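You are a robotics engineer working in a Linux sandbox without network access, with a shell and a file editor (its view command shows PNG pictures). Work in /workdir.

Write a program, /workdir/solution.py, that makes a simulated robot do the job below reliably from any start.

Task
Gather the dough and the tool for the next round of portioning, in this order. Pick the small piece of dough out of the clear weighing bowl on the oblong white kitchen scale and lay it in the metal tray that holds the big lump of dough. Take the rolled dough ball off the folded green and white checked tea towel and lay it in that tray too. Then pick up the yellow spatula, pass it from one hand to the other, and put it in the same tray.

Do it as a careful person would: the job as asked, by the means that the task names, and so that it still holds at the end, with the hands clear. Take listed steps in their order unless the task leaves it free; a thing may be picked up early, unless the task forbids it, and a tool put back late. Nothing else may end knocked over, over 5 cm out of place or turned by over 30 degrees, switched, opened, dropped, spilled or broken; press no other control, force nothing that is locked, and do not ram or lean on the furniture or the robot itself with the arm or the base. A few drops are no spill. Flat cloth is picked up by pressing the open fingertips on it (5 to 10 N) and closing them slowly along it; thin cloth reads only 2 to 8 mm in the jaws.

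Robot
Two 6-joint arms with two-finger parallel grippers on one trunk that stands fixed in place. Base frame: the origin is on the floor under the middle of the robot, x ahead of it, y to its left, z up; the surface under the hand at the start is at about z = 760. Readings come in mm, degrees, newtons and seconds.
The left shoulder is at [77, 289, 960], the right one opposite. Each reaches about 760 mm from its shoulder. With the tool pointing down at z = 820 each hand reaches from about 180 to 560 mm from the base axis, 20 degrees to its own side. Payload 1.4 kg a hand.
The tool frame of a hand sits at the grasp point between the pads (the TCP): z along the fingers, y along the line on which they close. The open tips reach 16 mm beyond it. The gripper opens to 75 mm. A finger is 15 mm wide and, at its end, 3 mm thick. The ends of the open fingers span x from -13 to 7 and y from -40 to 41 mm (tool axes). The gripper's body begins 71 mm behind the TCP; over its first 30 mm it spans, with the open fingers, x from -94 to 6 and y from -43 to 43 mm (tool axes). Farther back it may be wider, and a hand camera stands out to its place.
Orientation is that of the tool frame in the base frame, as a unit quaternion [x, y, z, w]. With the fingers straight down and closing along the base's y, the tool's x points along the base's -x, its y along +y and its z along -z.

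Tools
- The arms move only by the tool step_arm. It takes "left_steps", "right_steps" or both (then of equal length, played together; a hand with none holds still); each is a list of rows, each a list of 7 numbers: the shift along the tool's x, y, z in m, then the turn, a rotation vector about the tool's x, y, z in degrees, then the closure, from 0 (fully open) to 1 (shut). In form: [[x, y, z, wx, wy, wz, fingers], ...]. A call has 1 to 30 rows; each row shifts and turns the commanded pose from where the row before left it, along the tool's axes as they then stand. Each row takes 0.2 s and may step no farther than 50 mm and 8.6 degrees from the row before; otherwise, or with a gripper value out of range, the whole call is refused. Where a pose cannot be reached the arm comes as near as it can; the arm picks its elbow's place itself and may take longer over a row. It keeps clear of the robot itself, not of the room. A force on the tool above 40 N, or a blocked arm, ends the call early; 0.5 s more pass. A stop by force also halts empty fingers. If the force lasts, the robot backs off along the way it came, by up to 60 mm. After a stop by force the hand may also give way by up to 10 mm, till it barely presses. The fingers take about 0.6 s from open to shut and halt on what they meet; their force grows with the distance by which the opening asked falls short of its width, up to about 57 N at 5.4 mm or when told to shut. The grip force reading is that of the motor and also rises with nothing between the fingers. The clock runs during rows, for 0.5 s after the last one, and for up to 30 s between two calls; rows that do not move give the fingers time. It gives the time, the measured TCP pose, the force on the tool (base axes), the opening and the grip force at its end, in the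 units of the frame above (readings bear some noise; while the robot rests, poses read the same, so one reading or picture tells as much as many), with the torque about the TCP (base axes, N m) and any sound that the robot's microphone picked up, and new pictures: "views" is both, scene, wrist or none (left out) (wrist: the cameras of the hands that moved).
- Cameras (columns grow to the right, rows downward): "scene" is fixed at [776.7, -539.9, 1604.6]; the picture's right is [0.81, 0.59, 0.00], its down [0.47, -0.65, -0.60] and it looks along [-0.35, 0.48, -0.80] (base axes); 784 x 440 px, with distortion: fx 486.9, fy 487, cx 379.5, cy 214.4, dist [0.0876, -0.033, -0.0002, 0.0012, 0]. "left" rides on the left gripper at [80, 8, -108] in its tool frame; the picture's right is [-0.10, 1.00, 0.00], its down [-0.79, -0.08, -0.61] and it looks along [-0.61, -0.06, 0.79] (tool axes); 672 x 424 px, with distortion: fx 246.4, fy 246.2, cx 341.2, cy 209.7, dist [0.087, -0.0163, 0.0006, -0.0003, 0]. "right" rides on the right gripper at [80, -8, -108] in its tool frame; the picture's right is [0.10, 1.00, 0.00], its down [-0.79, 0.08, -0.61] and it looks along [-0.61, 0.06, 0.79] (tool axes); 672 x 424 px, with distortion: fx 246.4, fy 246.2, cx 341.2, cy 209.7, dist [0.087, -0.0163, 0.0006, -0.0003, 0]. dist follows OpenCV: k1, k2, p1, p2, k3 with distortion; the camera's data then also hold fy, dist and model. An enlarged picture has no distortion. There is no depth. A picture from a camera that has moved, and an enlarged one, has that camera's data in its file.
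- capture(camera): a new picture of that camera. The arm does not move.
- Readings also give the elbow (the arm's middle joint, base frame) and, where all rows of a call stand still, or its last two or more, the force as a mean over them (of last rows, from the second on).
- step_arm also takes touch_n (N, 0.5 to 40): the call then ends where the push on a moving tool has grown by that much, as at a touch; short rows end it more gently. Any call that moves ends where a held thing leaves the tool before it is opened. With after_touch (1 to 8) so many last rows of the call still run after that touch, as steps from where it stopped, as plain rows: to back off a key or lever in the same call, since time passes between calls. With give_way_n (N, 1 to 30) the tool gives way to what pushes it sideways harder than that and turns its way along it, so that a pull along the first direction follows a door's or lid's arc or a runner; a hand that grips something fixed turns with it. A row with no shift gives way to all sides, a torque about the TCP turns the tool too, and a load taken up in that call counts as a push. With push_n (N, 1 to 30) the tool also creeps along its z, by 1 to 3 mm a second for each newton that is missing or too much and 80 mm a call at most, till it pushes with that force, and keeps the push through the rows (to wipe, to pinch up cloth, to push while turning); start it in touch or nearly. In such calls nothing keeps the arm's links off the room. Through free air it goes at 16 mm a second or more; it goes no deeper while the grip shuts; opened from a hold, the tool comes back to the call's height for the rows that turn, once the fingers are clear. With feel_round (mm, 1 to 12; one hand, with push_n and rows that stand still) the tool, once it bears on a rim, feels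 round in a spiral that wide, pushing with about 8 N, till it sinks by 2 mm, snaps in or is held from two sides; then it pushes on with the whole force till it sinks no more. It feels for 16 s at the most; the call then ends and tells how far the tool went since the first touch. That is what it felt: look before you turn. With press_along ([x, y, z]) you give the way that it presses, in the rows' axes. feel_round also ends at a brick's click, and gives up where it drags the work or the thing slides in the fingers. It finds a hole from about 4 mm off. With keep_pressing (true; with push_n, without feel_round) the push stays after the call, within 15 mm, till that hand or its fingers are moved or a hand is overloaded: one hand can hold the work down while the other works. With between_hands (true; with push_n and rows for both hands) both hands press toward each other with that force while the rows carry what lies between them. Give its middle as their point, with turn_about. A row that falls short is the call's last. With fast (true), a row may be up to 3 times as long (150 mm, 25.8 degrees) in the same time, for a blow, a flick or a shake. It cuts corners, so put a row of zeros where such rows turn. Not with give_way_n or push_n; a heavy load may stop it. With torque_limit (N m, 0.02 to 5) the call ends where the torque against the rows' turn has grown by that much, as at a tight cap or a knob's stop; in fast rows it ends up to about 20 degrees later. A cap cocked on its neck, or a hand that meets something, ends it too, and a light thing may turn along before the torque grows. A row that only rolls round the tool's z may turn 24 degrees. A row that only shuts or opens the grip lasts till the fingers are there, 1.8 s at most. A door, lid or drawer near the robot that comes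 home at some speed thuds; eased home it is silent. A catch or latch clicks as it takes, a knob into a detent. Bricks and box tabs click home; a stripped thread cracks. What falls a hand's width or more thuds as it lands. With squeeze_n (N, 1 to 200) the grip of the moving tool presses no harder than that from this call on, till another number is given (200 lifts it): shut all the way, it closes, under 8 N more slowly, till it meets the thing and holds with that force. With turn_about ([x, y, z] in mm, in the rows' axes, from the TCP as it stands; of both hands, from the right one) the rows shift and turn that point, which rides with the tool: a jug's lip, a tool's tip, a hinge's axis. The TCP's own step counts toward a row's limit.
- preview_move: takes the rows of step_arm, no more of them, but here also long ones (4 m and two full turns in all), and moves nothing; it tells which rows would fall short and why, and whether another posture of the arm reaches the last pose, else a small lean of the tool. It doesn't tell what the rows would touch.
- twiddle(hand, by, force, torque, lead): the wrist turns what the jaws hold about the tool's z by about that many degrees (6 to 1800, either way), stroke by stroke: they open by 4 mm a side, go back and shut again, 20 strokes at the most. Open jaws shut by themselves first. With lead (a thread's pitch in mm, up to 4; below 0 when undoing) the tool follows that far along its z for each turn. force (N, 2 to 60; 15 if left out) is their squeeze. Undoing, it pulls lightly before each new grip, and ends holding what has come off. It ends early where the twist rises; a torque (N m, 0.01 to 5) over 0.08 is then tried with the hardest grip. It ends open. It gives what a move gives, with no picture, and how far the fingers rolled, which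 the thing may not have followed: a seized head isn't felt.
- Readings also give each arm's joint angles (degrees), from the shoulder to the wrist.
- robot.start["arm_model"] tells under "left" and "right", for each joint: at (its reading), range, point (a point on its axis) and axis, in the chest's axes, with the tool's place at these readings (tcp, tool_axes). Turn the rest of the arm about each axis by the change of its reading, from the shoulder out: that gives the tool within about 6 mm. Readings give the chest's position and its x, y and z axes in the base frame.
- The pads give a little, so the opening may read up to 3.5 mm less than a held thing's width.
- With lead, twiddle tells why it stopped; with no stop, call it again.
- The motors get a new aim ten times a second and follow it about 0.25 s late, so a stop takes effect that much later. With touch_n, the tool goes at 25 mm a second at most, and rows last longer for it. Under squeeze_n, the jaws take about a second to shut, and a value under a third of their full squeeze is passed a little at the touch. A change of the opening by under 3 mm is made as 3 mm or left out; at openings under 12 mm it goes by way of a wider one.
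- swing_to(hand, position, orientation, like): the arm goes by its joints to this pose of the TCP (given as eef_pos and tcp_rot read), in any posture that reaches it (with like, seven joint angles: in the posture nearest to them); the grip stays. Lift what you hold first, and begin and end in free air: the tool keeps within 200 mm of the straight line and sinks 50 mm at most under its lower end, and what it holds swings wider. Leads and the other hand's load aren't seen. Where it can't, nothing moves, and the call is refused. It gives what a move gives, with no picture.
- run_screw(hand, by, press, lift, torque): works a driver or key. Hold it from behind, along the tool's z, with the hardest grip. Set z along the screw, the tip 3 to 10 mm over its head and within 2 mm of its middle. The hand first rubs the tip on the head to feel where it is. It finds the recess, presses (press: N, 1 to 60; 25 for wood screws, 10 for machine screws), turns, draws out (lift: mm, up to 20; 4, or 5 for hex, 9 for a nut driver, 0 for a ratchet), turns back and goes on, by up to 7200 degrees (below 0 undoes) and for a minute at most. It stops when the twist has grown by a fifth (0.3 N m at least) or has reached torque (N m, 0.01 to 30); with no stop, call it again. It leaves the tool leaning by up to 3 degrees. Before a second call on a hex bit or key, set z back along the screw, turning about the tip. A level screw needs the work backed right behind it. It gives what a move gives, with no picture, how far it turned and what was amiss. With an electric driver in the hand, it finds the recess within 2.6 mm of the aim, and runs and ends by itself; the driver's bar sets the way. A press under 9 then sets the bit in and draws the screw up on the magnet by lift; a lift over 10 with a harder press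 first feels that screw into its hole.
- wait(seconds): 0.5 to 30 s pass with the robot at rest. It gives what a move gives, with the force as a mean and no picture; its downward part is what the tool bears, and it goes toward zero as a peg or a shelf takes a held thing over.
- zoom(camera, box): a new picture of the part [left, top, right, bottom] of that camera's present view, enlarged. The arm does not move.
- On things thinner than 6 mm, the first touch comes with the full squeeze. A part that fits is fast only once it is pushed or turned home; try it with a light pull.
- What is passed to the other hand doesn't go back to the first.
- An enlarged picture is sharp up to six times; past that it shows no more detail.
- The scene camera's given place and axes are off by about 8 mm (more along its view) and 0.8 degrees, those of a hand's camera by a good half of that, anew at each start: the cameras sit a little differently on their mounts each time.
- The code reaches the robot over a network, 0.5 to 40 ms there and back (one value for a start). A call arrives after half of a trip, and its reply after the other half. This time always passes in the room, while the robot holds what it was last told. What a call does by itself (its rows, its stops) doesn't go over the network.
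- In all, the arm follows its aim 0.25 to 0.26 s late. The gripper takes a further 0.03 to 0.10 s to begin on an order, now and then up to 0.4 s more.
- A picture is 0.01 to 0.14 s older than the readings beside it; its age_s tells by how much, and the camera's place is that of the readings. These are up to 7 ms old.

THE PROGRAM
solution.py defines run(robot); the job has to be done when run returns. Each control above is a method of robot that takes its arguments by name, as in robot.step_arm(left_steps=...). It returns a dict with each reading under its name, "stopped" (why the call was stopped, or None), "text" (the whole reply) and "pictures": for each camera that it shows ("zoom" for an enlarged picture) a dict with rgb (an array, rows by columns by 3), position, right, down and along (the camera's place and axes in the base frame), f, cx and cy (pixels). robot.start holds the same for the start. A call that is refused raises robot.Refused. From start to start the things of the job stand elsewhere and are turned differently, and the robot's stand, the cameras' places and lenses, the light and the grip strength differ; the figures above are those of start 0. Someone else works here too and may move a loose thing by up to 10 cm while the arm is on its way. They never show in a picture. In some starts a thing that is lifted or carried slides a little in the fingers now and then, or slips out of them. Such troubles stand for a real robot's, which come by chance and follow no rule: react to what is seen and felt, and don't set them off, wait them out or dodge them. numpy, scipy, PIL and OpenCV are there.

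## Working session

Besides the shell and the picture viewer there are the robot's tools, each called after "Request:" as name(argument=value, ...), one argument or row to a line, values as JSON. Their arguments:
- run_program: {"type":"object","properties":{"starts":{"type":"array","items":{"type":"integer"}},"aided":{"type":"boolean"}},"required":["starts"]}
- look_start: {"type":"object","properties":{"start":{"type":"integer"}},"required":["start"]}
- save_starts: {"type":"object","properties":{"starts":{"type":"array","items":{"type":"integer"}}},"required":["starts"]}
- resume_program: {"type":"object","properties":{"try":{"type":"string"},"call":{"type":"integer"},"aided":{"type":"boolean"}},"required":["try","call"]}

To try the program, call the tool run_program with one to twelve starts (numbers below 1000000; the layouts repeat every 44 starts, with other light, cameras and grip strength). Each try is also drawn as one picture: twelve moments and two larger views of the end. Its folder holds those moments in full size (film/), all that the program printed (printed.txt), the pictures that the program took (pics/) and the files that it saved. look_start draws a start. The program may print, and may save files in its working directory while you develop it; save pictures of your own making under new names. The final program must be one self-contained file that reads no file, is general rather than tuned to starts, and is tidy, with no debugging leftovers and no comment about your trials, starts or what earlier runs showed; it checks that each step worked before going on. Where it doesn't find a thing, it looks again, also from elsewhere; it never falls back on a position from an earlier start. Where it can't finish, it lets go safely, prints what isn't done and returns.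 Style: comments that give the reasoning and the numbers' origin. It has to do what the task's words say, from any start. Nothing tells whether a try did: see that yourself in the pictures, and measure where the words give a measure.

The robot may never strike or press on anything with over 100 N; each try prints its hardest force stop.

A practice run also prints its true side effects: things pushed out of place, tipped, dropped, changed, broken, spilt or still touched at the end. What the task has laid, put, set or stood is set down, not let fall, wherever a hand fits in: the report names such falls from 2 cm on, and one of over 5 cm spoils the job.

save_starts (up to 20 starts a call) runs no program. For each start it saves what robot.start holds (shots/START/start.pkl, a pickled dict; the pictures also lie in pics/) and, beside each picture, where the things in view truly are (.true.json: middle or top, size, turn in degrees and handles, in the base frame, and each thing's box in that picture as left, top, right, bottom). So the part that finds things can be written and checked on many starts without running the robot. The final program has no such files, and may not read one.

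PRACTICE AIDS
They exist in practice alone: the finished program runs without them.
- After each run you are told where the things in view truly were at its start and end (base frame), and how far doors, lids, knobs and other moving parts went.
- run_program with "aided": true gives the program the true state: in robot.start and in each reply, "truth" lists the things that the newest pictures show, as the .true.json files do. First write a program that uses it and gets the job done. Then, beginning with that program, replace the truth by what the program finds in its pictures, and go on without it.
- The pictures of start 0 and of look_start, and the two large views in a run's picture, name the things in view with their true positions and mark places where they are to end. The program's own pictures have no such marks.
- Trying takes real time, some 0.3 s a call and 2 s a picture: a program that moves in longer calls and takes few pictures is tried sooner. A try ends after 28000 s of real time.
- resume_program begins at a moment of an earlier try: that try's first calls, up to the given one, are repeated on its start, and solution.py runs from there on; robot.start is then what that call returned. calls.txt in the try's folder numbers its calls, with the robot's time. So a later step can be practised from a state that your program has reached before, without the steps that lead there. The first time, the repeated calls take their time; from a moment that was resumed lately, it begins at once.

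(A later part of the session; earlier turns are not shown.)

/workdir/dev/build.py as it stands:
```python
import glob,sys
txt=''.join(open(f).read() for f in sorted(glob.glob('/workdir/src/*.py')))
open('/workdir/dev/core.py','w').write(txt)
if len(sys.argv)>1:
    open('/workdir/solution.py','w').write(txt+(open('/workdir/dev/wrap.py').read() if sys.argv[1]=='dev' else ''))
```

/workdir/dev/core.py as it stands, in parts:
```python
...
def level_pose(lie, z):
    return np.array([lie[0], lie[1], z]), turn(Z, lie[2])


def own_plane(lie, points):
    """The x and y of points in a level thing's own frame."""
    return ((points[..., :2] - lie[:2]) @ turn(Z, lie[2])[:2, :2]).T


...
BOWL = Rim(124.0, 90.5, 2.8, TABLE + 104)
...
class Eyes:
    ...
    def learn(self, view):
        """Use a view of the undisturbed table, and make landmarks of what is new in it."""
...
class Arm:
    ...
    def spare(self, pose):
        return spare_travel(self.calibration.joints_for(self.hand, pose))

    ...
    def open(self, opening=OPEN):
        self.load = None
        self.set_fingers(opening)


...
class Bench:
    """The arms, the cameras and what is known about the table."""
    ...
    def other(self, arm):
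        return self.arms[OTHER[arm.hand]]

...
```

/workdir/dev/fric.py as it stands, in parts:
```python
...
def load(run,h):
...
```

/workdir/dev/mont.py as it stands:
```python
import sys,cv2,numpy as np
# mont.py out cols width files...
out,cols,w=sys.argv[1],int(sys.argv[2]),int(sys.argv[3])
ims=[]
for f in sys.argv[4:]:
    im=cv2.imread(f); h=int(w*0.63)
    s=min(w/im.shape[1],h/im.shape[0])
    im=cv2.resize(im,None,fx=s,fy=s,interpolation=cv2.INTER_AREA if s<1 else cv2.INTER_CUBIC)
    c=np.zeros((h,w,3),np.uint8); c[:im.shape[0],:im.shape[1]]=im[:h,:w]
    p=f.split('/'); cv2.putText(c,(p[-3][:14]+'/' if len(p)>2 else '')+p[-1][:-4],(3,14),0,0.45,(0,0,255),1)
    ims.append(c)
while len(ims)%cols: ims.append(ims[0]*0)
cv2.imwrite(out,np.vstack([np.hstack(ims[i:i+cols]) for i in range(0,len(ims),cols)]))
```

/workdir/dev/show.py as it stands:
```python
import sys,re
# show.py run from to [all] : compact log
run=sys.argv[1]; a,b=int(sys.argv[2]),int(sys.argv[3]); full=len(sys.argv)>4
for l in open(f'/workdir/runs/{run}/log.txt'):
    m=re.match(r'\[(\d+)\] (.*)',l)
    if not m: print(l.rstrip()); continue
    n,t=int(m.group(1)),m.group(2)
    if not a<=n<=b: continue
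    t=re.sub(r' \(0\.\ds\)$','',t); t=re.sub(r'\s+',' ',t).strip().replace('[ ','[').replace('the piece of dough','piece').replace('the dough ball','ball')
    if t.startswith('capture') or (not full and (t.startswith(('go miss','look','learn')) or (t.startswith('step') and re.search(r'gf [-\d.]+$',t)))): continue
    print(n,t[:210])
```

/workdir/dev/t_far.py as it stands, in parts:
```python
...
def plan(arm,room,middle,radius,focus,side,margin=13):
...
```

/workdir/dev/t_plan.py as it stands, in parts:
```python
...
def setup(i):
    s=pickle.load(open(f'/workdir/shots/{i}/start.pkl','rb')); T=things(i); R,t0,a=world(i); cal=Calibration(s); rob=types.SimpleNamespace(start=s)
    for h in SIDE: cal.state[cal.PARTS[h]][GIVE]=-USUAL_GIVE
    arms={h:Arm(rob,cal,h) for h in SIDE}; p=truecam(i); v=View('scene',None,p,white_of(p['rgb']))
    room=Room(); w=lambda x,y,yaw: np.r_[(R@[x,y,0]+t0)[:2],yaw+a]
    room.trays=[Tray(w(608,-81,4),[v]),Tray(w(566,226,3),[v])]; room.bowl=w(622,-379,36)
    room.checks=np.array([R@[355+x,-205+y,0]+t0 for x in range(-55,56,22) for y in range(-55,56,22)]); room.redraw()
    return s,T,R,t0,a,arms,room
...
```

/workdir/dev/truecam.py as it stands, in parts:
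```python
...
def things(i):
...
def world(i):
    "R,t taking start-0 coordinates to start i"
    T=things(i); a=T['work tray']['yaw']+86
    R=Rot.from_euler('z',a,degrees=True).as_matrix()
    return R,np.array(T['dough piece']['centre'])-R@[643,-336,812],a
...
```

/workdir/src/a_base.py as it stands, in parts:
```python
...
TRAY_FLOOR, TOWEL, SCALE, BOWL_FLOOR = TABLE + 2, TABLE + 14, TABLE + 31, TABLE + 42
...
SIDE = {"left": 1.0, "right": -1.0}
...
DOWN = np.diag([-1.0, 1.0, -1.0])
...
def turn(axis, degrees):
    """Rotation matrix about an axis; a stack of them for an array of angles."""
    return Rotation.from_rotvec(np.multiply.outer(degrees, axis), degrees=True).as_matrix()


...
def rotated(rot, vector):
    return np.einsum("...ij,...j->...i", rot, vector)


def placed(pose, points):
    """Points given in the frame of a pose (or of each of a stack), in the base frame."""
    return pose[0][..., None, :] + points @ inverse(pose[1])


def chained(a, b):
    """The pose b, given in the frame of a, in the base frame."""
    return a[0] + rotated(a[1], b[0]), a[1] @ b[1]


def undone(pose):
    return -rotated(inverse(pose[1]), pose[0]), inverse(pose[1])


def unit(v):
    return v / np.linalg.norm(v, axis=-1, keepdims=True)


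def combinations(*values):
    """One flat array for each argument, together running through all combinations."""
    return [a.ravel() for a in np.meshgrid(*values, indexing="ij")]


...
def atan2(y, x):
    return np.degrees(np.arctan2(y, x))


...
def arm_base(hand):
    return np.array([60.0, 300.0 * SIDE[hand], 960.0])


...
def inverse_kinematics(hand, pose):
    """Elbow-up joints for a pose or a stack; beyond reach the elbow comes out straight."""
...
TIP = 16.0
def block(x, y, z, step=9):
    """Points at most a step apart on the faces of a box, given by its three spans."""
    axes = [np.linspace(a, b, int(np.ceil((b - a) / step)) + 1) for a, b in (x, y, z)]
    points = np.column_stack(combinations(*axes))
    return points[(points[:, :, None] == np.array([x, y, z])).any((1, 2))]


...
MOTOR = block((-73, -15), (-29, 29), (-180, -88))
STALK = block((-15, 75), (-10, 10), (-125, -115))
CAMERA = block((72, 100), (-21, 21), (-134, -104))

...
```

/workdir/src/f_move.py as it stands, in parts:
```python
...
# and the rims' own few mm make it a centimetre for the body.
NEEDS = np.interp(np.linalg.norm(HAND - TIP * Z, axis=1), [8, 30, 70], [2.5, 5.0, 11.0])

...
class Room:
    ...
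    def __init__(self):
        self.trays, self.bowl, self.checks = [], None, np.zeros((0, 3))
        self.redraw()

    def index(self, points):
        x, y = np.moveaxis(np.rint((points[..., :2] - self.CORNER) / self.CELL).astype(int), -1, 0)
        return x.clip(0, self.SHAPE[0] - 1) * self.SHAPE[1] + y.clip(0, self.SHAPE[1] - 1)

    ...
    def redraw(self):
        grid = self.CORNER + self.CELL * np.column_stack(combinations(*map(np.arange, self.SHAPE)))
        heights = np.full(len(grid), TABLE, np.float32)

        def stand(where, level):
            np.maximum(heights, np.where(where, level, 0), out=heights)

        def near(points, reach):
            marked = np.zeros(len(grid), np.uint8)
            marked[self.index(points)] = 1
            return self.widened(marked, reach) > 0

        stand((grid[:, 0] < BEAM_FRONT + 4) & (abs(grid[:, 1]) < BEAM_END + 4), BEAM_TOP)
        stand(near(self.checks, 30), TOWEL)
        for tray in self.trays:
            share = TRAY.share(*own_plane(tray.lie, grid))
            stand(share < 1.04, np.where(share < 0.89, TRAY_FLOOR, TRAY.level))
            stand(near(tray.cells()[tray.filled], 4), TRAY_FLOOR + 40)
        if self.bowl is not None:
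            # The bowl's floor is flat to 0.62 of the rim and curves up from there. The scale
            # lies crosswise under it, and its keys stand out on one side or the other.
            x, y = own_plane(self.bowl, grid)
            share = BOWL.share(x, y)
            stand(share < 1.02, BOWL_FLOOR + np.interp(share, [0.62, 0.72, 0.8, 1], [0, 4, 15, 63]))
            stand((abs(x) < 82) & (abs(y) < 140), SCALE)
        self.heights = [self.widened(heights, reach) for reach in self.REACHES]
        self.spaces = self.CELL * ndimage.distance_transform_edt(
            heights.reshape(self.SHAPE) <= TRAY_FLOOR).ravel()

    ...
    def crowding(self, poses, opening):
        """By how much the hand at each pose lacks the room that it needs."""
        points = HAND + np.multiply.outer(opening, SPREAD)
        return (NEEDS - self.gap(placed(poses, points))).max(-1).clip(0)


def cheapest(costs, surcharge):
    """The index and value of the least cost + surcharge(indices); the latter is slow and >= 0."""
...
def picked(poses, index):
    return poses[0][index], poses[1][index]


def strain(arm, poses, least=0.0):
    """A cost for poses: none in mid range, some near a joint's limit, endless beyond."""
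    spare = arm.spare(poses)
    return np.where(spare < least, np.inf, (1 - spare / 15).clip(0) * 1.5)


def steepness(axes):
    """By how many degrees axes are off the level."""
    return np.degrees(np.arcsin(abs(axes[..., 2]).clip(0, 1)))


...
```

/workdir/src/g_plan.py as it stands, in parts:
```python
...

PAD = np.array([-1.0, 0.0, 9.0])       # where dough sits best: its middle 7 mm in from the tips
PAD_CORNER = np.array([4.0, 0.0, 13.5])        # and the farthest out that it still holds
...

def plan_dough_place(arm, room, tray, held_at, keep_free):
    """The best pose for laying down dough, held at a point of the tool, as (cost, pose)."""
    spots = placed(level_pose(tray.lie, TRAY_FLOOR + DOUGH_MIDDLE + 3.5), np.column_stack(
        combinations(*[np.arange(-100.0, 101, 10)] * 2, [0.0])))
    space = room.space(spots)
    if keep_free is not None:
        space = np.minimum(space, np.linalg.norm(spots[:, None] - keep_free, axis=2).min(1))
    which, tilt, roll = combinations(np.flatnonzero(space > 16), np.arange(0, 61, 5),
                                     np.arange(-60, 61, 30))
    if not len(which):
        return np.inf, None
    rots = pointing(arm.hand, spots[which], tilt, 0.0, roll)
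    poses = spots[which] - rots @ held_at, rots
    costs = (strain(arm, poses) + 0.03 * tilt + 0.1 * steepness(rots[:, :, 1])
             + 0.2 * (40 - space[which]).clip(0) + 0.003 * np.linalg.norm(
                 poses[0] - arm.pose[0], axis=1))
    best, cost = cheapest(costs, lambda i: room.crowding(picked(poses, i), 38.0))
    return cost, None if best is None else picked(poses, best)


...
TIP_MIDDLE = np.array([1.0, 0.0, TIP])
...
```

View /workdir/dev/m1.png

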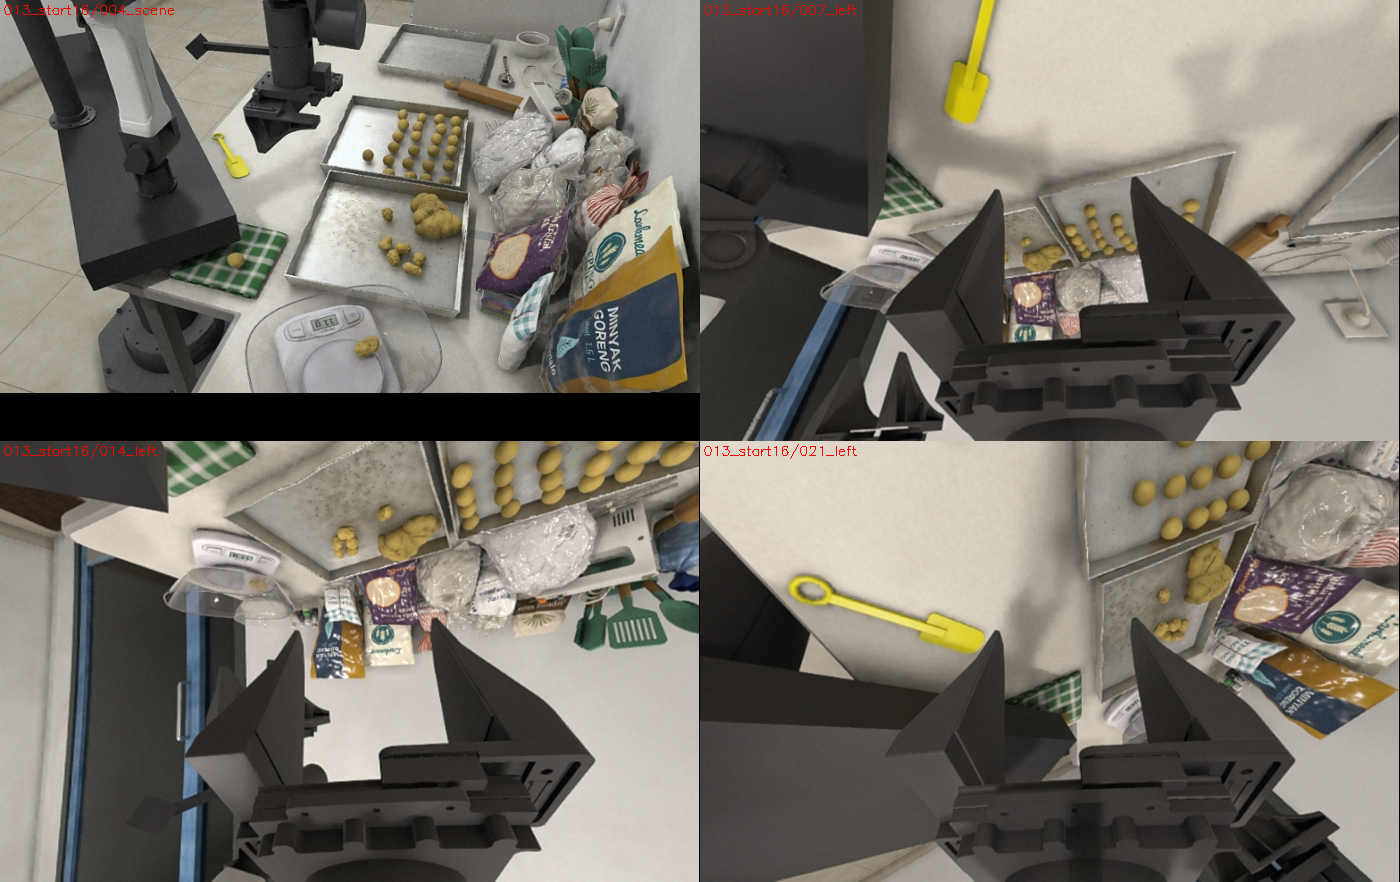

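```bash
cd /workdir; python dev/build.py; cat > dev/t_marks.py <<'E'
from t_plan import *
for i in range(40):
    s=pickle.load(open(f'/workdir/shots/{i}/start.pkl','rb')); rob=types.SimpleNamespace(start=s); b=Bench(rob); v=b.first['scene']; b.eyes.learn(v)
    k=np.array(b.calibration.kinds); m=b.calibration.marks; T=things(i); R,t0,a=world(i)
    D=lambda p:[round(np.linalg.norm((np.array(p)-arm_base(h))[:2])) for h in SIDE]
    print(i,'yaw %.0f'%a,'dough',(k=='dough').sum(),'check',(k=='check').sum(),'sp',(k=='ring').sum(),'| D ball',D(T['dough ball']['centre']),'piece',D(T['dough piece']['centre']),'balls',D(R@[566,226,0]+t0),'tray',D(R@[608,-81,0]+t0),'spat',D(T['spatula']['centre']) if 'spatula' in T else None)
E
cd dev; python t_marks.py
```

```text
0 yaw 0 dough 14 check 18 sp 0 | D ball [619, 328] piece [863, 584] balls [511, 730] tray [667, 590] spat [291, 435]
1 yaw 0 dough 4 check 17 sp 0 | D ball [619, 328] piece [863, 584] balls [511, 730] tray [667, 590] spat [347, 347]
2 yaw 0 dough 13 check 18 sp 1 | D ball [619, 328] piece [863, 584] balls [511, 730] tray [667, 590] spat [335, 447]
3 yaw 0 dough 24 check 18 sp 1 | D ball [619, 328] piece [863, 584] balls [511, 730] tray [667, 590] spat [310, 413]
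4 yaw 0 dough 24 check 17 sp 1 | D ball [646, 377] piece [897, 634] balls [561, 765] tray [709, 637] spat [378, 425]
5 yaw 45 dough 10 check 18 sp 1 | D ball [483, 600] piece [708, 873] balls [362, 897] tray [503, 838] spat [224, 526]
6 yaw 0 dough 7 check 17 sp 0 | D ball [619, 328] piece [863, 584] balls [511, 730] tray [667, 590] spat [288, 410]
7 yaw 0 dough 15 check 18 sp 1 | D ball [534, 499] piece [810, 702] balls [619, 946] tray [673, 772] spat [305, 585]
8 yaw 0 dough 4 check 16 sp 0 | D ball [662, 321] piece [900, 589] balls [521, 695] tray [697, 573] spat [427, 312]
9 yaw 0 dough 24 check 18 sp 1 | D ball [662, 321] piece [900, 589] balls [521, 695] tray [697, 573] spat [357, 369]
10 yaw 0 dough 5 check 16 sp 1 | D ball [606, 389] piece [863, 633] balls [557, 801] tray [683, 656] spat [377, 433]
11 yaw 0 dough 5 check 16 sp 1 | D ball [619, 328] piece [863, 584] balls [511, 730] tray [667, 590] spat [320, 388]
12 yaw 0 dough 7 check 19 sp 0 | D ball [619, 328] piece [863, 584] balls [511, 730] tray [667, 590] spat [331, 345]
13 yaw 0 dough 9 check 18 sp 1 | D ball [662, 321] piece [900, 589] balls [521, 695] tray [697, 573] spat [339, 328]
14 yaw 0 dough 24 check 18 sp 1 | D ball [606, 389] piece [863, 633] balls [557, 801] tray [683, 656] spat [310, 387]
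15 yaw 0 dough 4 check 17 sp 1 | D ball [619, 328] piece [863, 584] balls [511, 730] tray [667, 590] spat [397, 333]
16 yaw -45 dough 5 check 9 sp 1 | D ball [771, 186] piece [1045, 469] balls [786, 537] tray [893, 413] spat [467, 238]
17 yaw 0 dough 4 check 17 sp 1 | D ball [676, 426] piece [933, 684] balls [611, 802] tray [752, 684] spat [419, 355]
18 yaw 0 dough 1 check 13 sp 1 | D ball [619, 328] piece [863, 584] balls [511, 730] tray [667, 590] spat [378, 415]
19 yaw 0 dough 3 check 17 sp 1 | D ball [619, 328] piece [863, 584] balls [511, 730] tray [667, 590] spat [429, 369]
20 yaw 0 dough 6 check 17 sp 0 | D ball [619, 328] piece [863, 584] balls [511, 730] tray [667, 590] spat [289, 429]
21 yaw 0 dough 11 check 18 sp 1 | D ball [646, 377] piece [897, 634] balls [561, 765] tray [709, 637] spat [345, 420]
22 yaw 0 dough 4 check 17 sp 1 | D ball [662, 321] piece [900, 589] balls [521, 695] tray [697, 573] spat [438, 379]
23 yaw 0 dough 4 check 17 sp 1 | D ball [662, 321] piece [900, 589] balls [521, 695] tray [697, 573] spat [351, 352]
24 yaw 0 dough 6 check 16 sp 1 | D ball [619, 328] piece [863, 584] balls [511, 730] tray [667, 590] spat [279, 471]
25 yaw 45 dough 1 check 17 sp 1 | D ball [467, 551] piece [677, 823] balls [311, 853] tray [463, 787] spat [220, 514]
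26 yaw 0 dough 13 check 10 sp 1 | D ball [619, 328] piece [863, 584] balls [511, 730] tray [667, 590] spat [315, 377]
27 yaw 0 dough 1 check 17 sp 1 | D ball [619, 328] piece [863, 584] balls [511, 730] tray [667, 590] spat [288, 428]
28 yaw 0 dough 6 check 17 sp 1 | D ball [707, 321] piece [939, 599] balls [535, 661] tray [729, 561] spat [362, 383]
29 yaw 0 dough 6 check 17 sp 1 | D ball [662, 321] piece [900, 589] balls [521, 695] tray [697, 573] spat [402, 392]
30 yaw 0 dough 9 check 14 sp 0 | D ball [619, 328] piece [863, 584] balls [511, 730] tray [667, 590] spat [324, 403]
31 yaw 0 dough 5 check 17 sp 1 | D ball [619, 328] piece [863, 584] balls [511, 730] tray [667, 590] spat [305, 385]
32 yaw 45 dough 3 check 17 sp 1 | D ball [483, 600] piece [708, 873] balls [362, 897] tray [503, 838] spat [213, 532]
33 yaw 0 dough 20 check 18 sp 1 | D ball [619, 328] piece [863, 584] balls [511, 730] tray [667, 590] spat [360, 388]
34 yaw -45 dough 1 check 10 sp 0 | D ball [740, 176] piece [1018, 453] balls [786, 574] tray [875, 427] spat [509, 210]
35 yaw 0 dough 5 check 16 sp 1 | D ball [688, 371] piece [933, 639] balls [570, 732] tray [737, 621] spat [441, 370]
36 yaw 0 dough 1 check 17 sp 0 | D ball [662, 321] piece [900, 589] balls [521, 695] tray [697, 573] spat [424, 382]
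37 yaw 0 dough 24 check 17 sp 1 | D ball [619, 328] piece [863, 584] balls [511, 730] tray [667, 590] spat [385, 333]
38 yaw 0 dough 3 check 18 sp 1 | D ball [619, 328] piece [863, 584] balls [511, 730] tray [667, 590] spat [303, 422]
39 yaw -45 dough 6 check 13 sp 1 | D ball [740, 176] piece [1018, 453] balls [786, 574] tray [875, 427] spat [518, 290]
```

```bash
cd /workdir; cp -r src src_bak1; python - <<'E'
import re
def sub(f, a, b, n=1):
    s=open(f).read(); assert s.count(a)>=1, (f,a); open(f,'w').write(s.replace(a,b) if n==0 else s.replace(a,b,n))
sub('src/a_base.py','''STALK = block((-15, 75), (-10, 10), (-125, -115))
CAMERA = block((72, 100), (-21, 21), (-134, -104))''','''STALK = block((-15, 80), (-13, 13), (-124, -114))
CAMERA = [87, 0, -117.5] + block((-11, 11), (-20, 20), (-9, 9)) @ turn(Y, 37.5)''')
sub('src/f_move.py','[8, 30, 70], [2.5, 5.0, 11.0])','[8, 30, 70], [1.0, 4.0, 10.0])')
sub('src/f_move.py','''        self.trays, self.bowl, self.checks = [], None, np.zeros((0, 3))''','''        self.trays, self.checks = [], np.zeros((0, 3))
        self.bowl = self.scale = None  # the bowl's lie, and the one it has in its place on the scale''')
sub('src/f_move.py','''            # lies crosswise under it, and its keys stand out on one side or the other.
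            x, y = own_plane(self.bowl, grid)
            share = BOWL.share(x, y)
            stand(share < 1.02, BOWL_FLOOR + np.interp(share, [0.62, 0.72, 0.8, 1], [0, 4, 15, 63]))
''','''            # lies crosswise under it, and its keys stand out on one side or the other.
            share = BOWL.share(*own_plane(self.bowl, grid))
            stand(share < 1.02, BOWL_FLOOR + np.interp(share, [0.62, 0.72, 0.8, 1], [0, 4, 15, 63]))
            x, y = own_plane(self.scale, grid)
''')
s=open('src/g_plan.py').read()
a=s.index('PAD = np.array'); b=s.index('def plan_dough_place')
s=s[:a]+'''PAD = np.array([-0.5, 0.0, 9.0])       # where dough sits best: its middle 7 mm in from the tips
TIP_CORNERS = np.array([[-4.0, 0, TIP], [6.5, 0, TIP]])
STILL = np.zeros(3), np.eye(3)


def plan_dough_grip(arm, room, middle, radius, focus, motion=STILL):
    """The best pose and opening for taking a bit of dough, as (cost, pose, opening).

    Far out the fingers have to tilt to reach, and then the palm comes near the bowl's rim.
    With a motion, the cost is what it would be once the dough and all round it have so moved.
    """
    heading, tilt, bank = combinations(np.arange(-120, 121, 5), np.arange(-36, 67, 3),
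                                       np.arange(-20, 21, 5))
    x, y, _ = motion[1].T @ (placed(motion, middle[None])[0] - arm_base(arm.hand))
    rots = turn(Z, atan2(y, x) + heading) @ turn(X, bank) @ turn(Y, -tilt) @ DOWN
    closing = rots[:, :, 1]
    # Lengthwise or askew, a piece needs more opening and may twist out. Leave 7 mm a side.
    extra = 2 * (np.hypot(radius, closing @ focus) - radius)
    opening = 2 * radius + extra + 14
    # Tilted tips reach lower. They must stay within 8.5 mm under the middle, off the floor,
    # so the dough then sits less deep between them, towards their corner.
    sunk = (8.5 - (opening / 2 + 2.6) * abs(closing[:, 2])
            + (rots[:, 2] @ (TIP_CORNERS - TIP_CORNERS[1]).T).min(1))
    inward = (PAD - TIP_CORNERS[1]) / 7
    depth = (sunk / (rots[:, 2] @ inward).clip(0.1)).clip(None, 7)
    poses = middle - rotated(rots, TIP_CORNERS[1] + np.outer(depth, inward)), rots
    costs = (strain(arm, chained(motion, poses)) + 0.02 * abs(tilt) + 0.05 * abs(bank)
             + 0.004 * abs(heading) + 0.2 * extra + 0.25 * (7 - depth) ** 2)
    best, cost = cheapest(costs, lambda i: room.crowding(picked(poses, i), opening[i]))
    return (cost, None, None) if best is None else (cost, picked(poses, best), opening[best])


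RIM_OPENING = 36.0


def motion_between(lie, goal):
    return chained(level_pose(goal, 0), undone(level_pose(lie, 0)))


def plan_rim_grip(arm, room, goal):
    """The best grip for sliding the bowl to a lie, as (cost, tool pose in the bowl's frame).

    The fingers straddle the wall, which leans out by 18 degrees, and go 22 mm down it.
    """
    which, flip, tilt = combinations(np.arange(0, len(BOWL.points), 2), [-90, 90],
                                     np.arange(-40, 41, 5))
    walls = turn(Z, BOWL.normals[which]) @ turn(Y, 18.0)
    rots = walls @ turn(Z, flip) @ turn(Y, tilt) @ DOWN
    rim = np.column_stack([BOWL.points[which], np.full(len(which), BOWL.level)])
    grips = rim - 22 * walls[:, :, 2] - rots @ TIP_MIDDLE, rots
    stops = [chained(level_pose(lie, 0), grips) for lie in np.linspace(room.bowl, goal, 4)]
    costs = 0.04 * abs(tilt) + np.max([strain(arm, poses, least=3) for poses in stops], 0)
    best, cost = cheapest(costs, lambda i: room.crowding(picked(stops[0], i), RIM_OPENING))
    return cost, None if best is None else picked(grips, best)


def plan_bowl_slide(arm, room, middle, radius, focus):
    """The lie of the bowl in which the dough in it is easiest to take, as (cost, lie).

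    The scale's plate has a radius of 53 mm, so the bowl may stand 30 mm off its middle.
    """
    towards = unit((arm_base(arm.hand) - room.scale) * [1, 1, 0])
    best = np.inf, None
    for angle, shift in itertools.product(sorted(range(-105, 106, 15), key=abs), (15, 30)):
        goal, cost = room.scale + shift * towards + angle * Z, 0.02 * abs(angle) + 0.05 * shift
        cost += plan_rim_grip(arm, room, goal)[0]
        if cost < best[0]:
            cost += plan_dough_grip(arm, room, middle, radius, focus,
                                    motion_between(room.bowl, goal))[0]
        best = min(best, (cost, goal), key=lambda plan: plan[0])
    return best


'''+s[b:]
open('src/g_plan.py','w').write(s)
E
python dev/build.py; sed -i 's/room.bowl=w(622,-379,36)/room.bowl=room.scale=w(622,-379,36)/' dev/t_plan.py
cat > dev/t_slide.py <<'E'
from t_plan import *
np.set_printoptions(precision=1)
def desc(arm,room,c,pose,op):
    return 'crowd %.1f tilt %.0f bank %.0f held %s q %s'%(room.crowding(pose,op),90-steepness(pose[1][:,2]),steepness(pose[1][:,1]),(c-pose[0])@pose[1],inverse_kinematics(arm.hand,pose).round())
for i in map(int,sys.argv[1:]):
    s,T,R,t0,a,arms,room=setup(i); c=np.array(T['dough piece']['centre']); h=min(SIDE,key=lambda h:np.linalg.norm(c-arm_base(h))); f=R@[12.5,11,0]; arm=arms[h]
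    cost,pose,op=plan_dough_grip(arm,room,c,11.3,f); print(i,h,'D%.0f'%np.linalg.norm((c-arm_base(h))[:2]),'direct %.1f'%cost,desc(arm,room,c,pose,op) if pose else '')
    if cost>3:
        t=time.time(); sc,goal=plan_bowl_slide(arm,room,c,11.3,f); t=time.time()-t
        rc,g=plan_rim_grip(arm,room,goal); qs=[inverse_kinematics(h,chained(level_pose(l,0),g)).round() for l in (room.bowl,goal)]
        m=motion_between(room.bowl,goal); d=goal-room.bowl; room.bowl=goal; room.redraw(); c=placed(m,c[None])[0]
        cost,pose,op=plan_dough_grip(arm,room,c,11.3,m[1]@f)
        print('    slide %.1f'%sc,d,'rim %.1f'%rc,*qs,'| then %.1f'%cost,desc(arm,room,c,pose,op),'%.0fs'%t,flush=True)
    c=np.array(T['dough ball']['centre']); h=min(SIDE,key=lambda h:np.linalg.norm(c-arm_base(h))); cost,pose,op=plan_dough_grip(arms[h],room,c,13,0*f); print('    ball',h,c,'%.1f'%cost,desc(arms[h],room,c,pose,op))
E
cd dev; python t_slide.py 0 8 28 16 34 4 10 35 25 17 7 5
```

```text
0 right D584 direct 1.6 crowd 0.0 tilt 30 bank 0 held [ 0.3 -0.   9.8] q [-7. 69. 35. 53. 20. 39.]
    ball right [ 380. -230.  786.] 0.0 crowd 0.0 tilt 0 bank 0 held [-0.5 -0.   9. ] q [ 12.  33. 106.  41.  -0.  -0.]
8 right D589 direct 2.4 crowd 0.1 tilt 30 bank 5 held [ 1.6  0.  11.1] q [-11.  66.  40.  49.  19.  45.]
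    ball right [ 380. -280.  786.] 0.0 crowd 0.0 tilt 0 bank 0 held [-0.5  0.   9. ] q [  4.  32. 108.  40.  -0.   0.]
28 right D599 direct 3.5 crowd 0.0 tilt 22 bank 5 held [ 1.4 -0.  10.9] q [ -22.   73.   31.   63.   18. -112.]
    slide 2.7 [-28.6   9.1   0. ] rim 0.0 [-34.  50.  63.  55.  13. -43.] [-35.  43.  76.  49.  14. -42.] | then 1.2 crowd 0.0 tilt 27 bank 0 held [ 0.2 -0.   9.7] q [-16.  66.  41.  53.  18.  39.] 3s
    ball right [ 380. -330.  786.] 0.0 crowd 0.0 tilt 0 bank 0 held [-0.5  0.   9. ] q [ -5.  32. 108.  40.  -0.  -0.]
16 right D469 direct 0.4 crowd 0.0 tilt 6 bank 0 held [-0.5 -0.   9. ] q [-63.  53.  62.  61.   5.  52.]
    ball right [ 142. -467.  786.] 0.0 crowd 0.0 tilt 0 bank 0 held [-0.5  0.   9. ] q [-64.   8. 143.  29.  -0.  -0.]
34 right D453 direct 0.4 crowd 0.0 tilt 6 bank 0 held [-0.5  0.   9. ] q [-57.  50.  69.  57.   4.  48.]
    ball right [ 177. -431.  786.] 0.1 crowd 0.0 tilt 0 bank 0 held [-0.5  0.   9. ] q [-44.   6. 146.  28.  -0.  16.]
4 right D634 direct 8.3 crowd 0.0 tilt 40 bank 10 held [ 3.8  0.  13.3] q [ -5.  64.  49.  27.   2. -13.]
    slide 4.7 [-14.9   1.9  75. ] rim 1.4 [ -3.  40.  82.  42. -36. -94.] [-24.  60.  48.  36.  16.  -8.] | then 1.1 crowd 0.0 tilt 27 bank 0 held [ 0.2 -0.   9.7] q [ -2.  65.  42.  55. -20. -45.] 7s
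    ball right [ 430. -230.  786.] 0.0 crowd 0.0 tilt 0 bank 0 held [-0.5 -0.   9. ] q [11. 42. 90. 48. -0. -0.]
10 right D633 direct 7.9 crowd 0.0 tilt 40 bank 10 held [ 3.7 -0.  13.2] q [ -0.  64.  49.  27.   2. -13.]
    slide 4.2 [-30.    1.4  15. ] rim 0.0 [-16.  49.  65.  52.  11. -52.] [-20.  54.  55.  61.  15. -33.] | then 2.4 crowd 0.0 tilt 30 bank 0 held [-0.5  0.   9. ] q [ -10.   75.   32.   63.   28. -111.] 6s
    ball right [ 430. -180.  786.] 0.0 crowd 0.0 tilt 0 bank 0 held [-0.5  0.   9. ] q [18. 45. 85. 50. -0.  0.]
35 right D639 direct 9.4 crowd 1.2 tilt 40 bank 10 held [ 3.8  0.  13.3] q [-10.  67.  43.  30.   6.  -8.]
    slide 4.9 [-14.7   3.1  75. ] rim 1.6 [ -7.  41.  82.  38. -40. -89.] [-28.  61.  48.  31.  18.  -6.] | then 1.1 crowd 0.1 tilt 30 bank 0 held [0.3 0.  9.8] q [ -6.  64.  44.  51. -22. -45.] 8s
    ball right [ 430. -280.  786.] 0.0 crowd 0.0 tilt 0 bank 0 held [-0.5  0.   9. ] q [ 3. 41. 92. 47. -0.  0.]
25 left D677 direct 19.7 crowd 8.7 tilt 49 bank 10 held [ 4.1  0.  13.6] q [-14.  74.  34.  25.  13.  -2.]
    slide 7.3 [-29.2   7.   60. ] rim 2.2 [-1. 68. 35. 33. -4. 22.] [-21.  53.  60.  52.  41.  95.] | then 2.5 crowd 0.1 tilt 39 bank 5 held [ 1.7  0.  11.2] q [-10.  66.  45.  33. -15. -12.] 6s
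    ball left [467.  71. 786.] 0.0 crowd 0.0 tilt 0 bank 0 held [-0.5  0.   9. ] q [-29.  66.  46.  69.  -0.   0.]
17 right D684 direct 15.1 crowd 0.4 tilt 47 bank 15 held [ 5.5  0.  15. ] q [ -5.  77.  27.  29.   1. -20.]
    slide 7.8 [-29.8   3.6  60. ] rim 1.2 [ -4.  51.  61.  50. -31. -92.] [-21.  63.  42.  41.   8. -22.] | then 3.9 crowd 0.0 tilt 33 bank 0 held [ 0.4 -0.   9.9] q [-2. 64. 46. 37. -6. -9.] 8s
    ball right [ 480. -230.  786.] 0.0 crowd 0.0 tilt 0 bank 0 held [-0.5 -0.   9. ] q [ 9. 53. 70. 57. -0. -0.]
7 right D702 direct 19.7 crowd 6.0 tilt 53 bank 15 held [ 5.3  0.  14.8] q [ 15.  76.  31.  21. -11. -28.]
    slide 8.9 [-29.5  -5.4  75. ] rim 1.6 [ 18.  54.  59.  52. -41. -94.] [-6. 63. 45. 31. 17. -8.] | then 4.3 crowd 0.0 tilt 33 bank 0 held [ 0.4 -0.   9.9] q [15. 68. 39. 41. -6. -9.] 8s
    ball right [480. -30. 786.] 0.2 crowd 0.0 tilt 9 bank 0 held [-0.5 -0.   9. ] q [33. 63. 51. 58. -0. -0.]
5 left D708 direct 31.7 crowd 23.6 tilt 54 bank 5 held [ 2.2  0.  11.7] q [-8. 79. 28. 19.  4. -3.]Traceback (most recent call last):
  File "/workdir/dev/t_slide.py", line 10, in <module>
    rc,g=plan_rim_grip(arm,room,goal); qs=[inverse_kinematics(h,chained(level_pose(l,0),g)).round() for l in (room.bowl,goal)]
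         ~~~~~~~~~~~~~^^^^^^^^^^^^^^^
  File "/workdir/dev/core.py", line 1180, in plan_rim_grip
    stops = [chained(level_pose(lie, 0), grips) for lie in np.linspace(room.bowl, goal, 4)]
                                                           ~~~~~~~~~~~^^^^^^^^^^^^^^^^^^^^
    delta = np.subtract(stop, start, dtype=type(dt))
TypeError: unsupported operand type(s) for -: 'NoneType' and 'float'
```

```bash
cd /workdir/dev; cat > t_rimreach.py <<'E'
from t_plan import *
for i in map(int,sys.argv[1:]):
    s,T,R,t0,a,arms,room=setup(i); c=np.array(T['dough piece']['centre']); h=min(SIDE,key=lambda h:np.linalg.norm(c-arm_base(h))); f=R@[12.5,11,0]; arm=arms[h]
    print(i,'bowl',room.bowl,'rel',room.bowl[:2]-arm_base(h)[:2],'piece own',own_plane(room.bowl,c))
    towards = unit((arm_base(arm.hand) - room.scale) * [1, 1, 0])
    for shift in (0,30):
      for angle in (0,30,60,90,-60,-90,-120):
        lie=room.scale+shift*towards+angle*Z
        which, flip, tilt = combinations(np.arange(0, len(BOWL.points), 2), [-90, 90], np.arange(-50, 51, 5))
        walls = turn(Z, BOWL.normals[which]) @ turn(Y, 18.0); rots = walls @ turn(Z, flip) @ turn(Y, tilt) @ DOWN
        rim = np.column_stack([BOWL.points[which], np.full(len(which), BOWL.level)]); grips = rim - 22 * walls[:, :, 2] - rots @ TIP_MIDDLE, rots
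        sp=arm.spare(chained(level_pose(lie,0),grips)); ok=sp>0
        o=''
        for fl in (-90,90):
            o+=''.join((lambda t:'.' if not len(t) else str(int(abs(t).min()//10)))(tilt[ok&(which==w)&(flip==fl)]) for w in range(0,144,2))+' '
        print('%2d %4d'%(shift,angle),o,'%.1f'%plan_dough_grip(arm,room,c,11.3,f,motion_between(room.bowl,lie))[0],flush=True)
E
python t_rimreach.py 5 7
```

```text
5 bowl [779. 173.  81.] rel [ 719. -127.] piece own [42. 22.]
 0    0 ....54444..................4............................................ ...........................544455.......................................  31.7
 0   30 4443334.....3222......................................................54 ......2.....4444444455555...............................................  29.7
 0   60 3333...1.........................................................5444333 .211..42333334444455....................................................  19.1
 0   90 ...11......................................................55444333333.. ...3333334445.......................................................1...  11.6
 0  -60 ................55544444333333...11..................................... ............................21...33333334445............................  inf
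 0  -90 .......................55444333333.....11............................... ................................1......3333334445.......................  inf
 0 -120 .............................54443333333...1............................ .....................................211..42333334444455................  inf
30    0 ..5444333334.............212............................................ .........11..............433333445......................................  18.9
30   30 3333222110000012....................................................5444 ......00.112222233333334444455..........................................  14.5
30   60 211100004.......................................................54433322 .20000011222333334444455................................................  7.8
30   90 00000....................................................554443332211000 0001122233344455....................................................0000  3.4
30  -60 .............5544444333322221100001..................................... ............................20000112222333445...........................  28.3
30  -90 .....................55444333221100000000............................... ................................00000001122233344455....................  73.0
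30 -120 ............................54433322211100004........................... .....................................20000011222333334444455............  88.7
7 bowl [ 722. -179.   36.] rel [662. 121.] piece own [42. 22.]
 0    0 ...........554444433333222111000000124.................................. .............................100000001122233445.........................  19.7
 0   30 .......5444333322222211110000001........................................ ......................31000000011222333445..............................  16.7
 0   60 ..544333222211110000000000004........................................... ..........100000000000000111222334445...................................  11.8
 0   90 333221100000000001122...............................................5443 ......10000000111122222233334445........................................  7.9
 0  -60 ............................44333221110000000........................... ......................................3000000111222233333344445.........  40.7
 0  -90 ................................5443333221100000000001122............... ..........................................10000000111122222233334445....  17.7
 0 -120 ......................................544333222211110000000000004....... 5.............................................10000000000000011122233444  10.5
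30    0 ..........5444333332222211100000000123.................................. .............................10000000001122334445.......................  14.3
30   30 .....544333322221111100000000001........................................ ......................210000000001122233345.............................  10.6
30   60 54443322111000000000000000003........................................... ..........10000000000000000011223334445.................................  6.2
30   90 322110000000000001112..............................................54433 ......100000000000011111222333445.......................................  3.9
30  -60 ..........................5443322111000000000........................... ......................................300000000111122222333334445.......  23.8
30  -90 ...............................54433322110000000000001112............... ..........................................100000000000011111222333445...  11.9
30 -120 ....................................54443322111000000000000000003....... 445...........................................10000000000000000011223334  5.4
```

```bash
cd /workdir; grep -h "fit bowl" runs/013_start*/log.txt | cut -c1-120; python dev/show.py 013_start5 20 45 | cut -c1-170; ls runs/013_start5/pics | tr '\n' ' '
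```

```text
[17] fit bowl scene reach 85 -> [ 618.4 -432.2   36. ] 0.47 (1.1s)
[19] fit bowl right reach 85 -> [ 619.6 -435.5   34.5] 0.39 (1.4s)
[38] fit bowl right reach 85 -> [ 617.7 -432.3   33.5] 0.38 (1.4s)
[16] fit bowl scene reach 85 -> [ 617.2 -371.9   35.5] 0.64 (1.4s)
[18] fit bowl right reach 85 -> [ 619.8 -372.1   35.5] 0.35 (1.3s)
[16] fit bowl scene reach 85 -> [ 673.5 -369.8   37. ] 0.68 (1.3s)
[18] fit bowl right reach 85 -> [ 675.5 -373.5   34.5] 0.43 (1.3s)
[36] fit bowl right reach 85 -> [ 675.9 -368.2   44. ] 0.50 (1.4s)
[53] fit bowl right reach 85 -> [ 677.2 -370.3   45.5] 0.38 (1.2s)
[69] fit bowl right reach 85 -> [ 676.1 -369.5   47. ] 0.40 (1.1s)
[85] fit bowl right reach 85 -> [ 664.3 -368.4   53.5] 0.34 (1.2s)
[101] fit bowl right reach 85 -> [ 655.6 -368.1   55.5] 0.35 (1.1s)
[115] fit bowl right reach 85 -> [ 655.4 -369.7   60.5] 0.38 (1.3s)
[16] fit bowl scene reach 85 -> [773.5 174.9  81. ] 0.41 (1.3s)
[19] fit bowl left reach 85 -> [842.4 279.2  11. ] 0.32 (1.3s)
[16] fit bowl scene reach 85 -> [ 727.  -179.1   34. ] 0.60 (1.2s)
[18] fit bowl right reach 85 -> [ 734.4 -173.3   30. ] 0.37 (1.1s)
[35] fit bowl right reach 85 -> [ 730.3 -178.    32. ] 0.35 (1.3s)
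[53] fit bowl right reach 85 -> [815.  -73.6  12.5] 0.28 (1.4s)
[71] fit bowl right reach 85 -> [ 738.7 -195.3   14. ] 0.33 (1.3s)
[85] fit bowl right reach 85 -> [ 732.  -181.9   32.5] 0.34 (1.2s)
[106] fit bowl right reach 85 -> [ 730.6 -184.    32. ] 0.34 (1.2s)
22 travel left [223. 463. 1020.] tilt 0 q [44. 1. 95. 83. 1. 0.] miss [3.1 1.5 -2.3]
22 withdraw
22 plan_dough_grip 57.1 left [747.1 221.1 821.5] tilt 54 q [-6. 74. 38. 12. 0. 19.] radius 7.5 focus [-1.2 -11.4 0. ] crowd 47.9 open 40
22 plan_dough_place 3.3 left [454.2 328.5 786. ] tilt 0 q [0. 47. 84. 48. 1. -27.] held [-1. 0. 9.]
22 plan_dough_grip inf radius 7.5 focus [-1.2 -11.4 0. ]
22 withdraw
22 plan_dough_grip 57.1 left [747.1 221.1 821.5] tilt 54 q [-6. 74. 38. 12. 0. 19.] radius 7.5 focus [-1.2 -11.4 0. ] crowd 47.9 open 40
22 plan_dough_place 3.3 left [454.2 328.5 786. ] tilt 0 q [0. 47. 84. 48. 1. -27.] held [-1. 0. 9.]
22 plan_dough_grip inf radius 7.5 focus [-1.2 -11.4 0. ]
22 withdraw
22 plan_dough_grip 57.1 left [747.1 221.1 821.5] tilt 54 q [-6. 74. 38. 12. 0. 19.] radius 7.5 focus [-1.2 -11.4 0. ] crowd 47.9 open 40
22 plan_dough_place 3.3 left [454.2 328.5 786. ] tilt 0 q [0. 47. 84. 48. 1. -27.] held [-1. 0. 9.]
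22 plan_dough_grip inf radius 7.5 focus [-1.2 -11.4 0. ]
22 withdraw
22 plan_dough_grip 57.1 left [747.1 221.1 821.5] tilt 54 q [-6. 74. 38. 12. 0. 19.] radius 7.5 focus [-1.2 -11.4 0. ] crowd 47.9 open 40
22 plan_dough_place 3.3 left [454.2 328.5 786. ] tilt 0 q [0. 47. 84. 48. 1. -27.] held [-1. 0. 9.]
22 plan_dough_grip inf radius 7.5 focus [-1.2 -11.4 0. ]
22 withdraw
22 plan_dough_grip 57.1 left [747.1 221.1 821.5] tilt 54 q [-6. 74. 38. 12. 0. 19.] radius 7.5 focus [-1.2 -11.4 0. ] crowd 47.9 open 40
22 plan_dough_place 3.3 left [454.2 328.5 786. ] tilt 0 q [0. 47. 84. 48. 1. -27.] held [-1. 0. 9.]
22 plan_dough_grip inf radius 7.5 focus [-1.2 -11.4 0. ]
22 withdraw
22 plan_dough_grip 57.1 left [747.1 221.1 821.5] tilt 54 q [-6. 74. 38. 12. 0. 19.] radius 7.5 focus [-1.2 -11.4 0. ] crowd 47.9 open 40
22 plan_dough_place 3.3 left [454.2 328.5 786. ] tilt 0 q [0. 47. 84. 48. 1. -27.] held [-1. 0. 9.]
22 plan_dough_grip inf radius 7.5 focus [-1.2 -11.4 0. ]
22 withdraw
22 plan_dough_grip 57.1 left [747.1 221.1 821.5] tilt 54 q [-6. 74. 38. 12. 0. 19.] radius 7.5 focus [-1.2 -11.4 0. ] crowd 47.9 open 40
22 plan_dough_place 3.3 left [454.2 328.5 786. ] tilt 0 q [0. 47. 84. 48. 1. -27.] held [-1. 0. 9.]
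22 plan_dough_grip inf radius 7.5 focus [-1.2 -11.4 0. ]
22 withdraw
22 cpu 23.949634255
000_left.json 000_left.png 000_right.json 000_right.png 000_scene.json 000_scene.png 004_scene.json 004_scene.png 006_left.json 006_left.png 008_left.json 008_left.png 011_left.json 011_left.png 016_right.json 016_right.png 018_right.json 018_right.png 021_right.json 021_right.png 025_left.json 025_left.png 
```

```bash
cd /workdir; ls runs/013_start7/pics | grep png | tr '\n' ' '; grep -n capture runs/013_start7/calls.txt | head -14; python dev/mont.py dev/m1.png 2 700 runs/013_start5/pics/004_scene.png runs/013_start5/pics/025_left.png runs/013_start7/pics/004_scene.png runs/013_start7/pics/024_right.png
```

```text
000_left.png 000_right.png 000_scene.png 004_scene.png 006_left.png 009_left.png 011_left.png 015_right.png 018_right.png 020_right.png 023_right.png 027_right.png 029_right.png 045_right.png 049_right.png 051_right.png 057_right.png 065_scene.png 068_right.png 072_right.png 074_right.png 091_right.png 095_right.png 097_right.png 108_right.png 111_right.png 113_right.png 122_right.png 129_scene.png 131_right.png 134_right.png 137_right.png 144_right.png 149_scene.png 150_right.png 154_right.png 157_scene.png 158_right.png 166_right.png 171_left.png 174_left.png 176_left.png 184_left.png 189_scene.png 191_left.png 194_left.png 196_left.png 203_left.png 207_scene.png 208_left.png 215_left.png 217_scene.png 218_scene.png 222_right.png 224_right.png 231_right.png 235_right.png 239_left.png 242_left.png 255_left.png 258_scene.png 260_left.png 269_scene.png 3:3 7.8 s capture
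5:5 11.9 s capture
7:7 14.2 s capture
9:9 18.4 s capture
12:12 29.3 s capture
14:14 31.8 s capture
16:16 35.9 s capture
18:18 49.4 s capture
21:21 55.5 s capture
23:23 58.6 s capture
35:35 82.6 s capture
38:38 89.2 s capture
40:40 91.0 s capture
45:45 97.5 s capture[ WARN:0@0.139] global loadsave.cpp:275 findDecoder imread_('runs/013_start7/pics/024_right.png'): can't open/read file: check file path/integrity
Traceback (most recent call last):
  File "/workdir/dev/mont.py", line 7, in <module>
    s=min(w/im.shape[1],h/im.shape[0])
            ^^^^^^^^
AttributeError: 'NoneType' object has no attribute 'shape'
```

```bash
cd /workdir; python dev/mont.py dev/m1.png 2 700 runs/013_start5/pics/004_scene.png runs/013_start5/pics/025_left.png runs/013_start7/pics/004_scene.png runs/013_start7/pics/023_right.png
```

```text
(no output)
```

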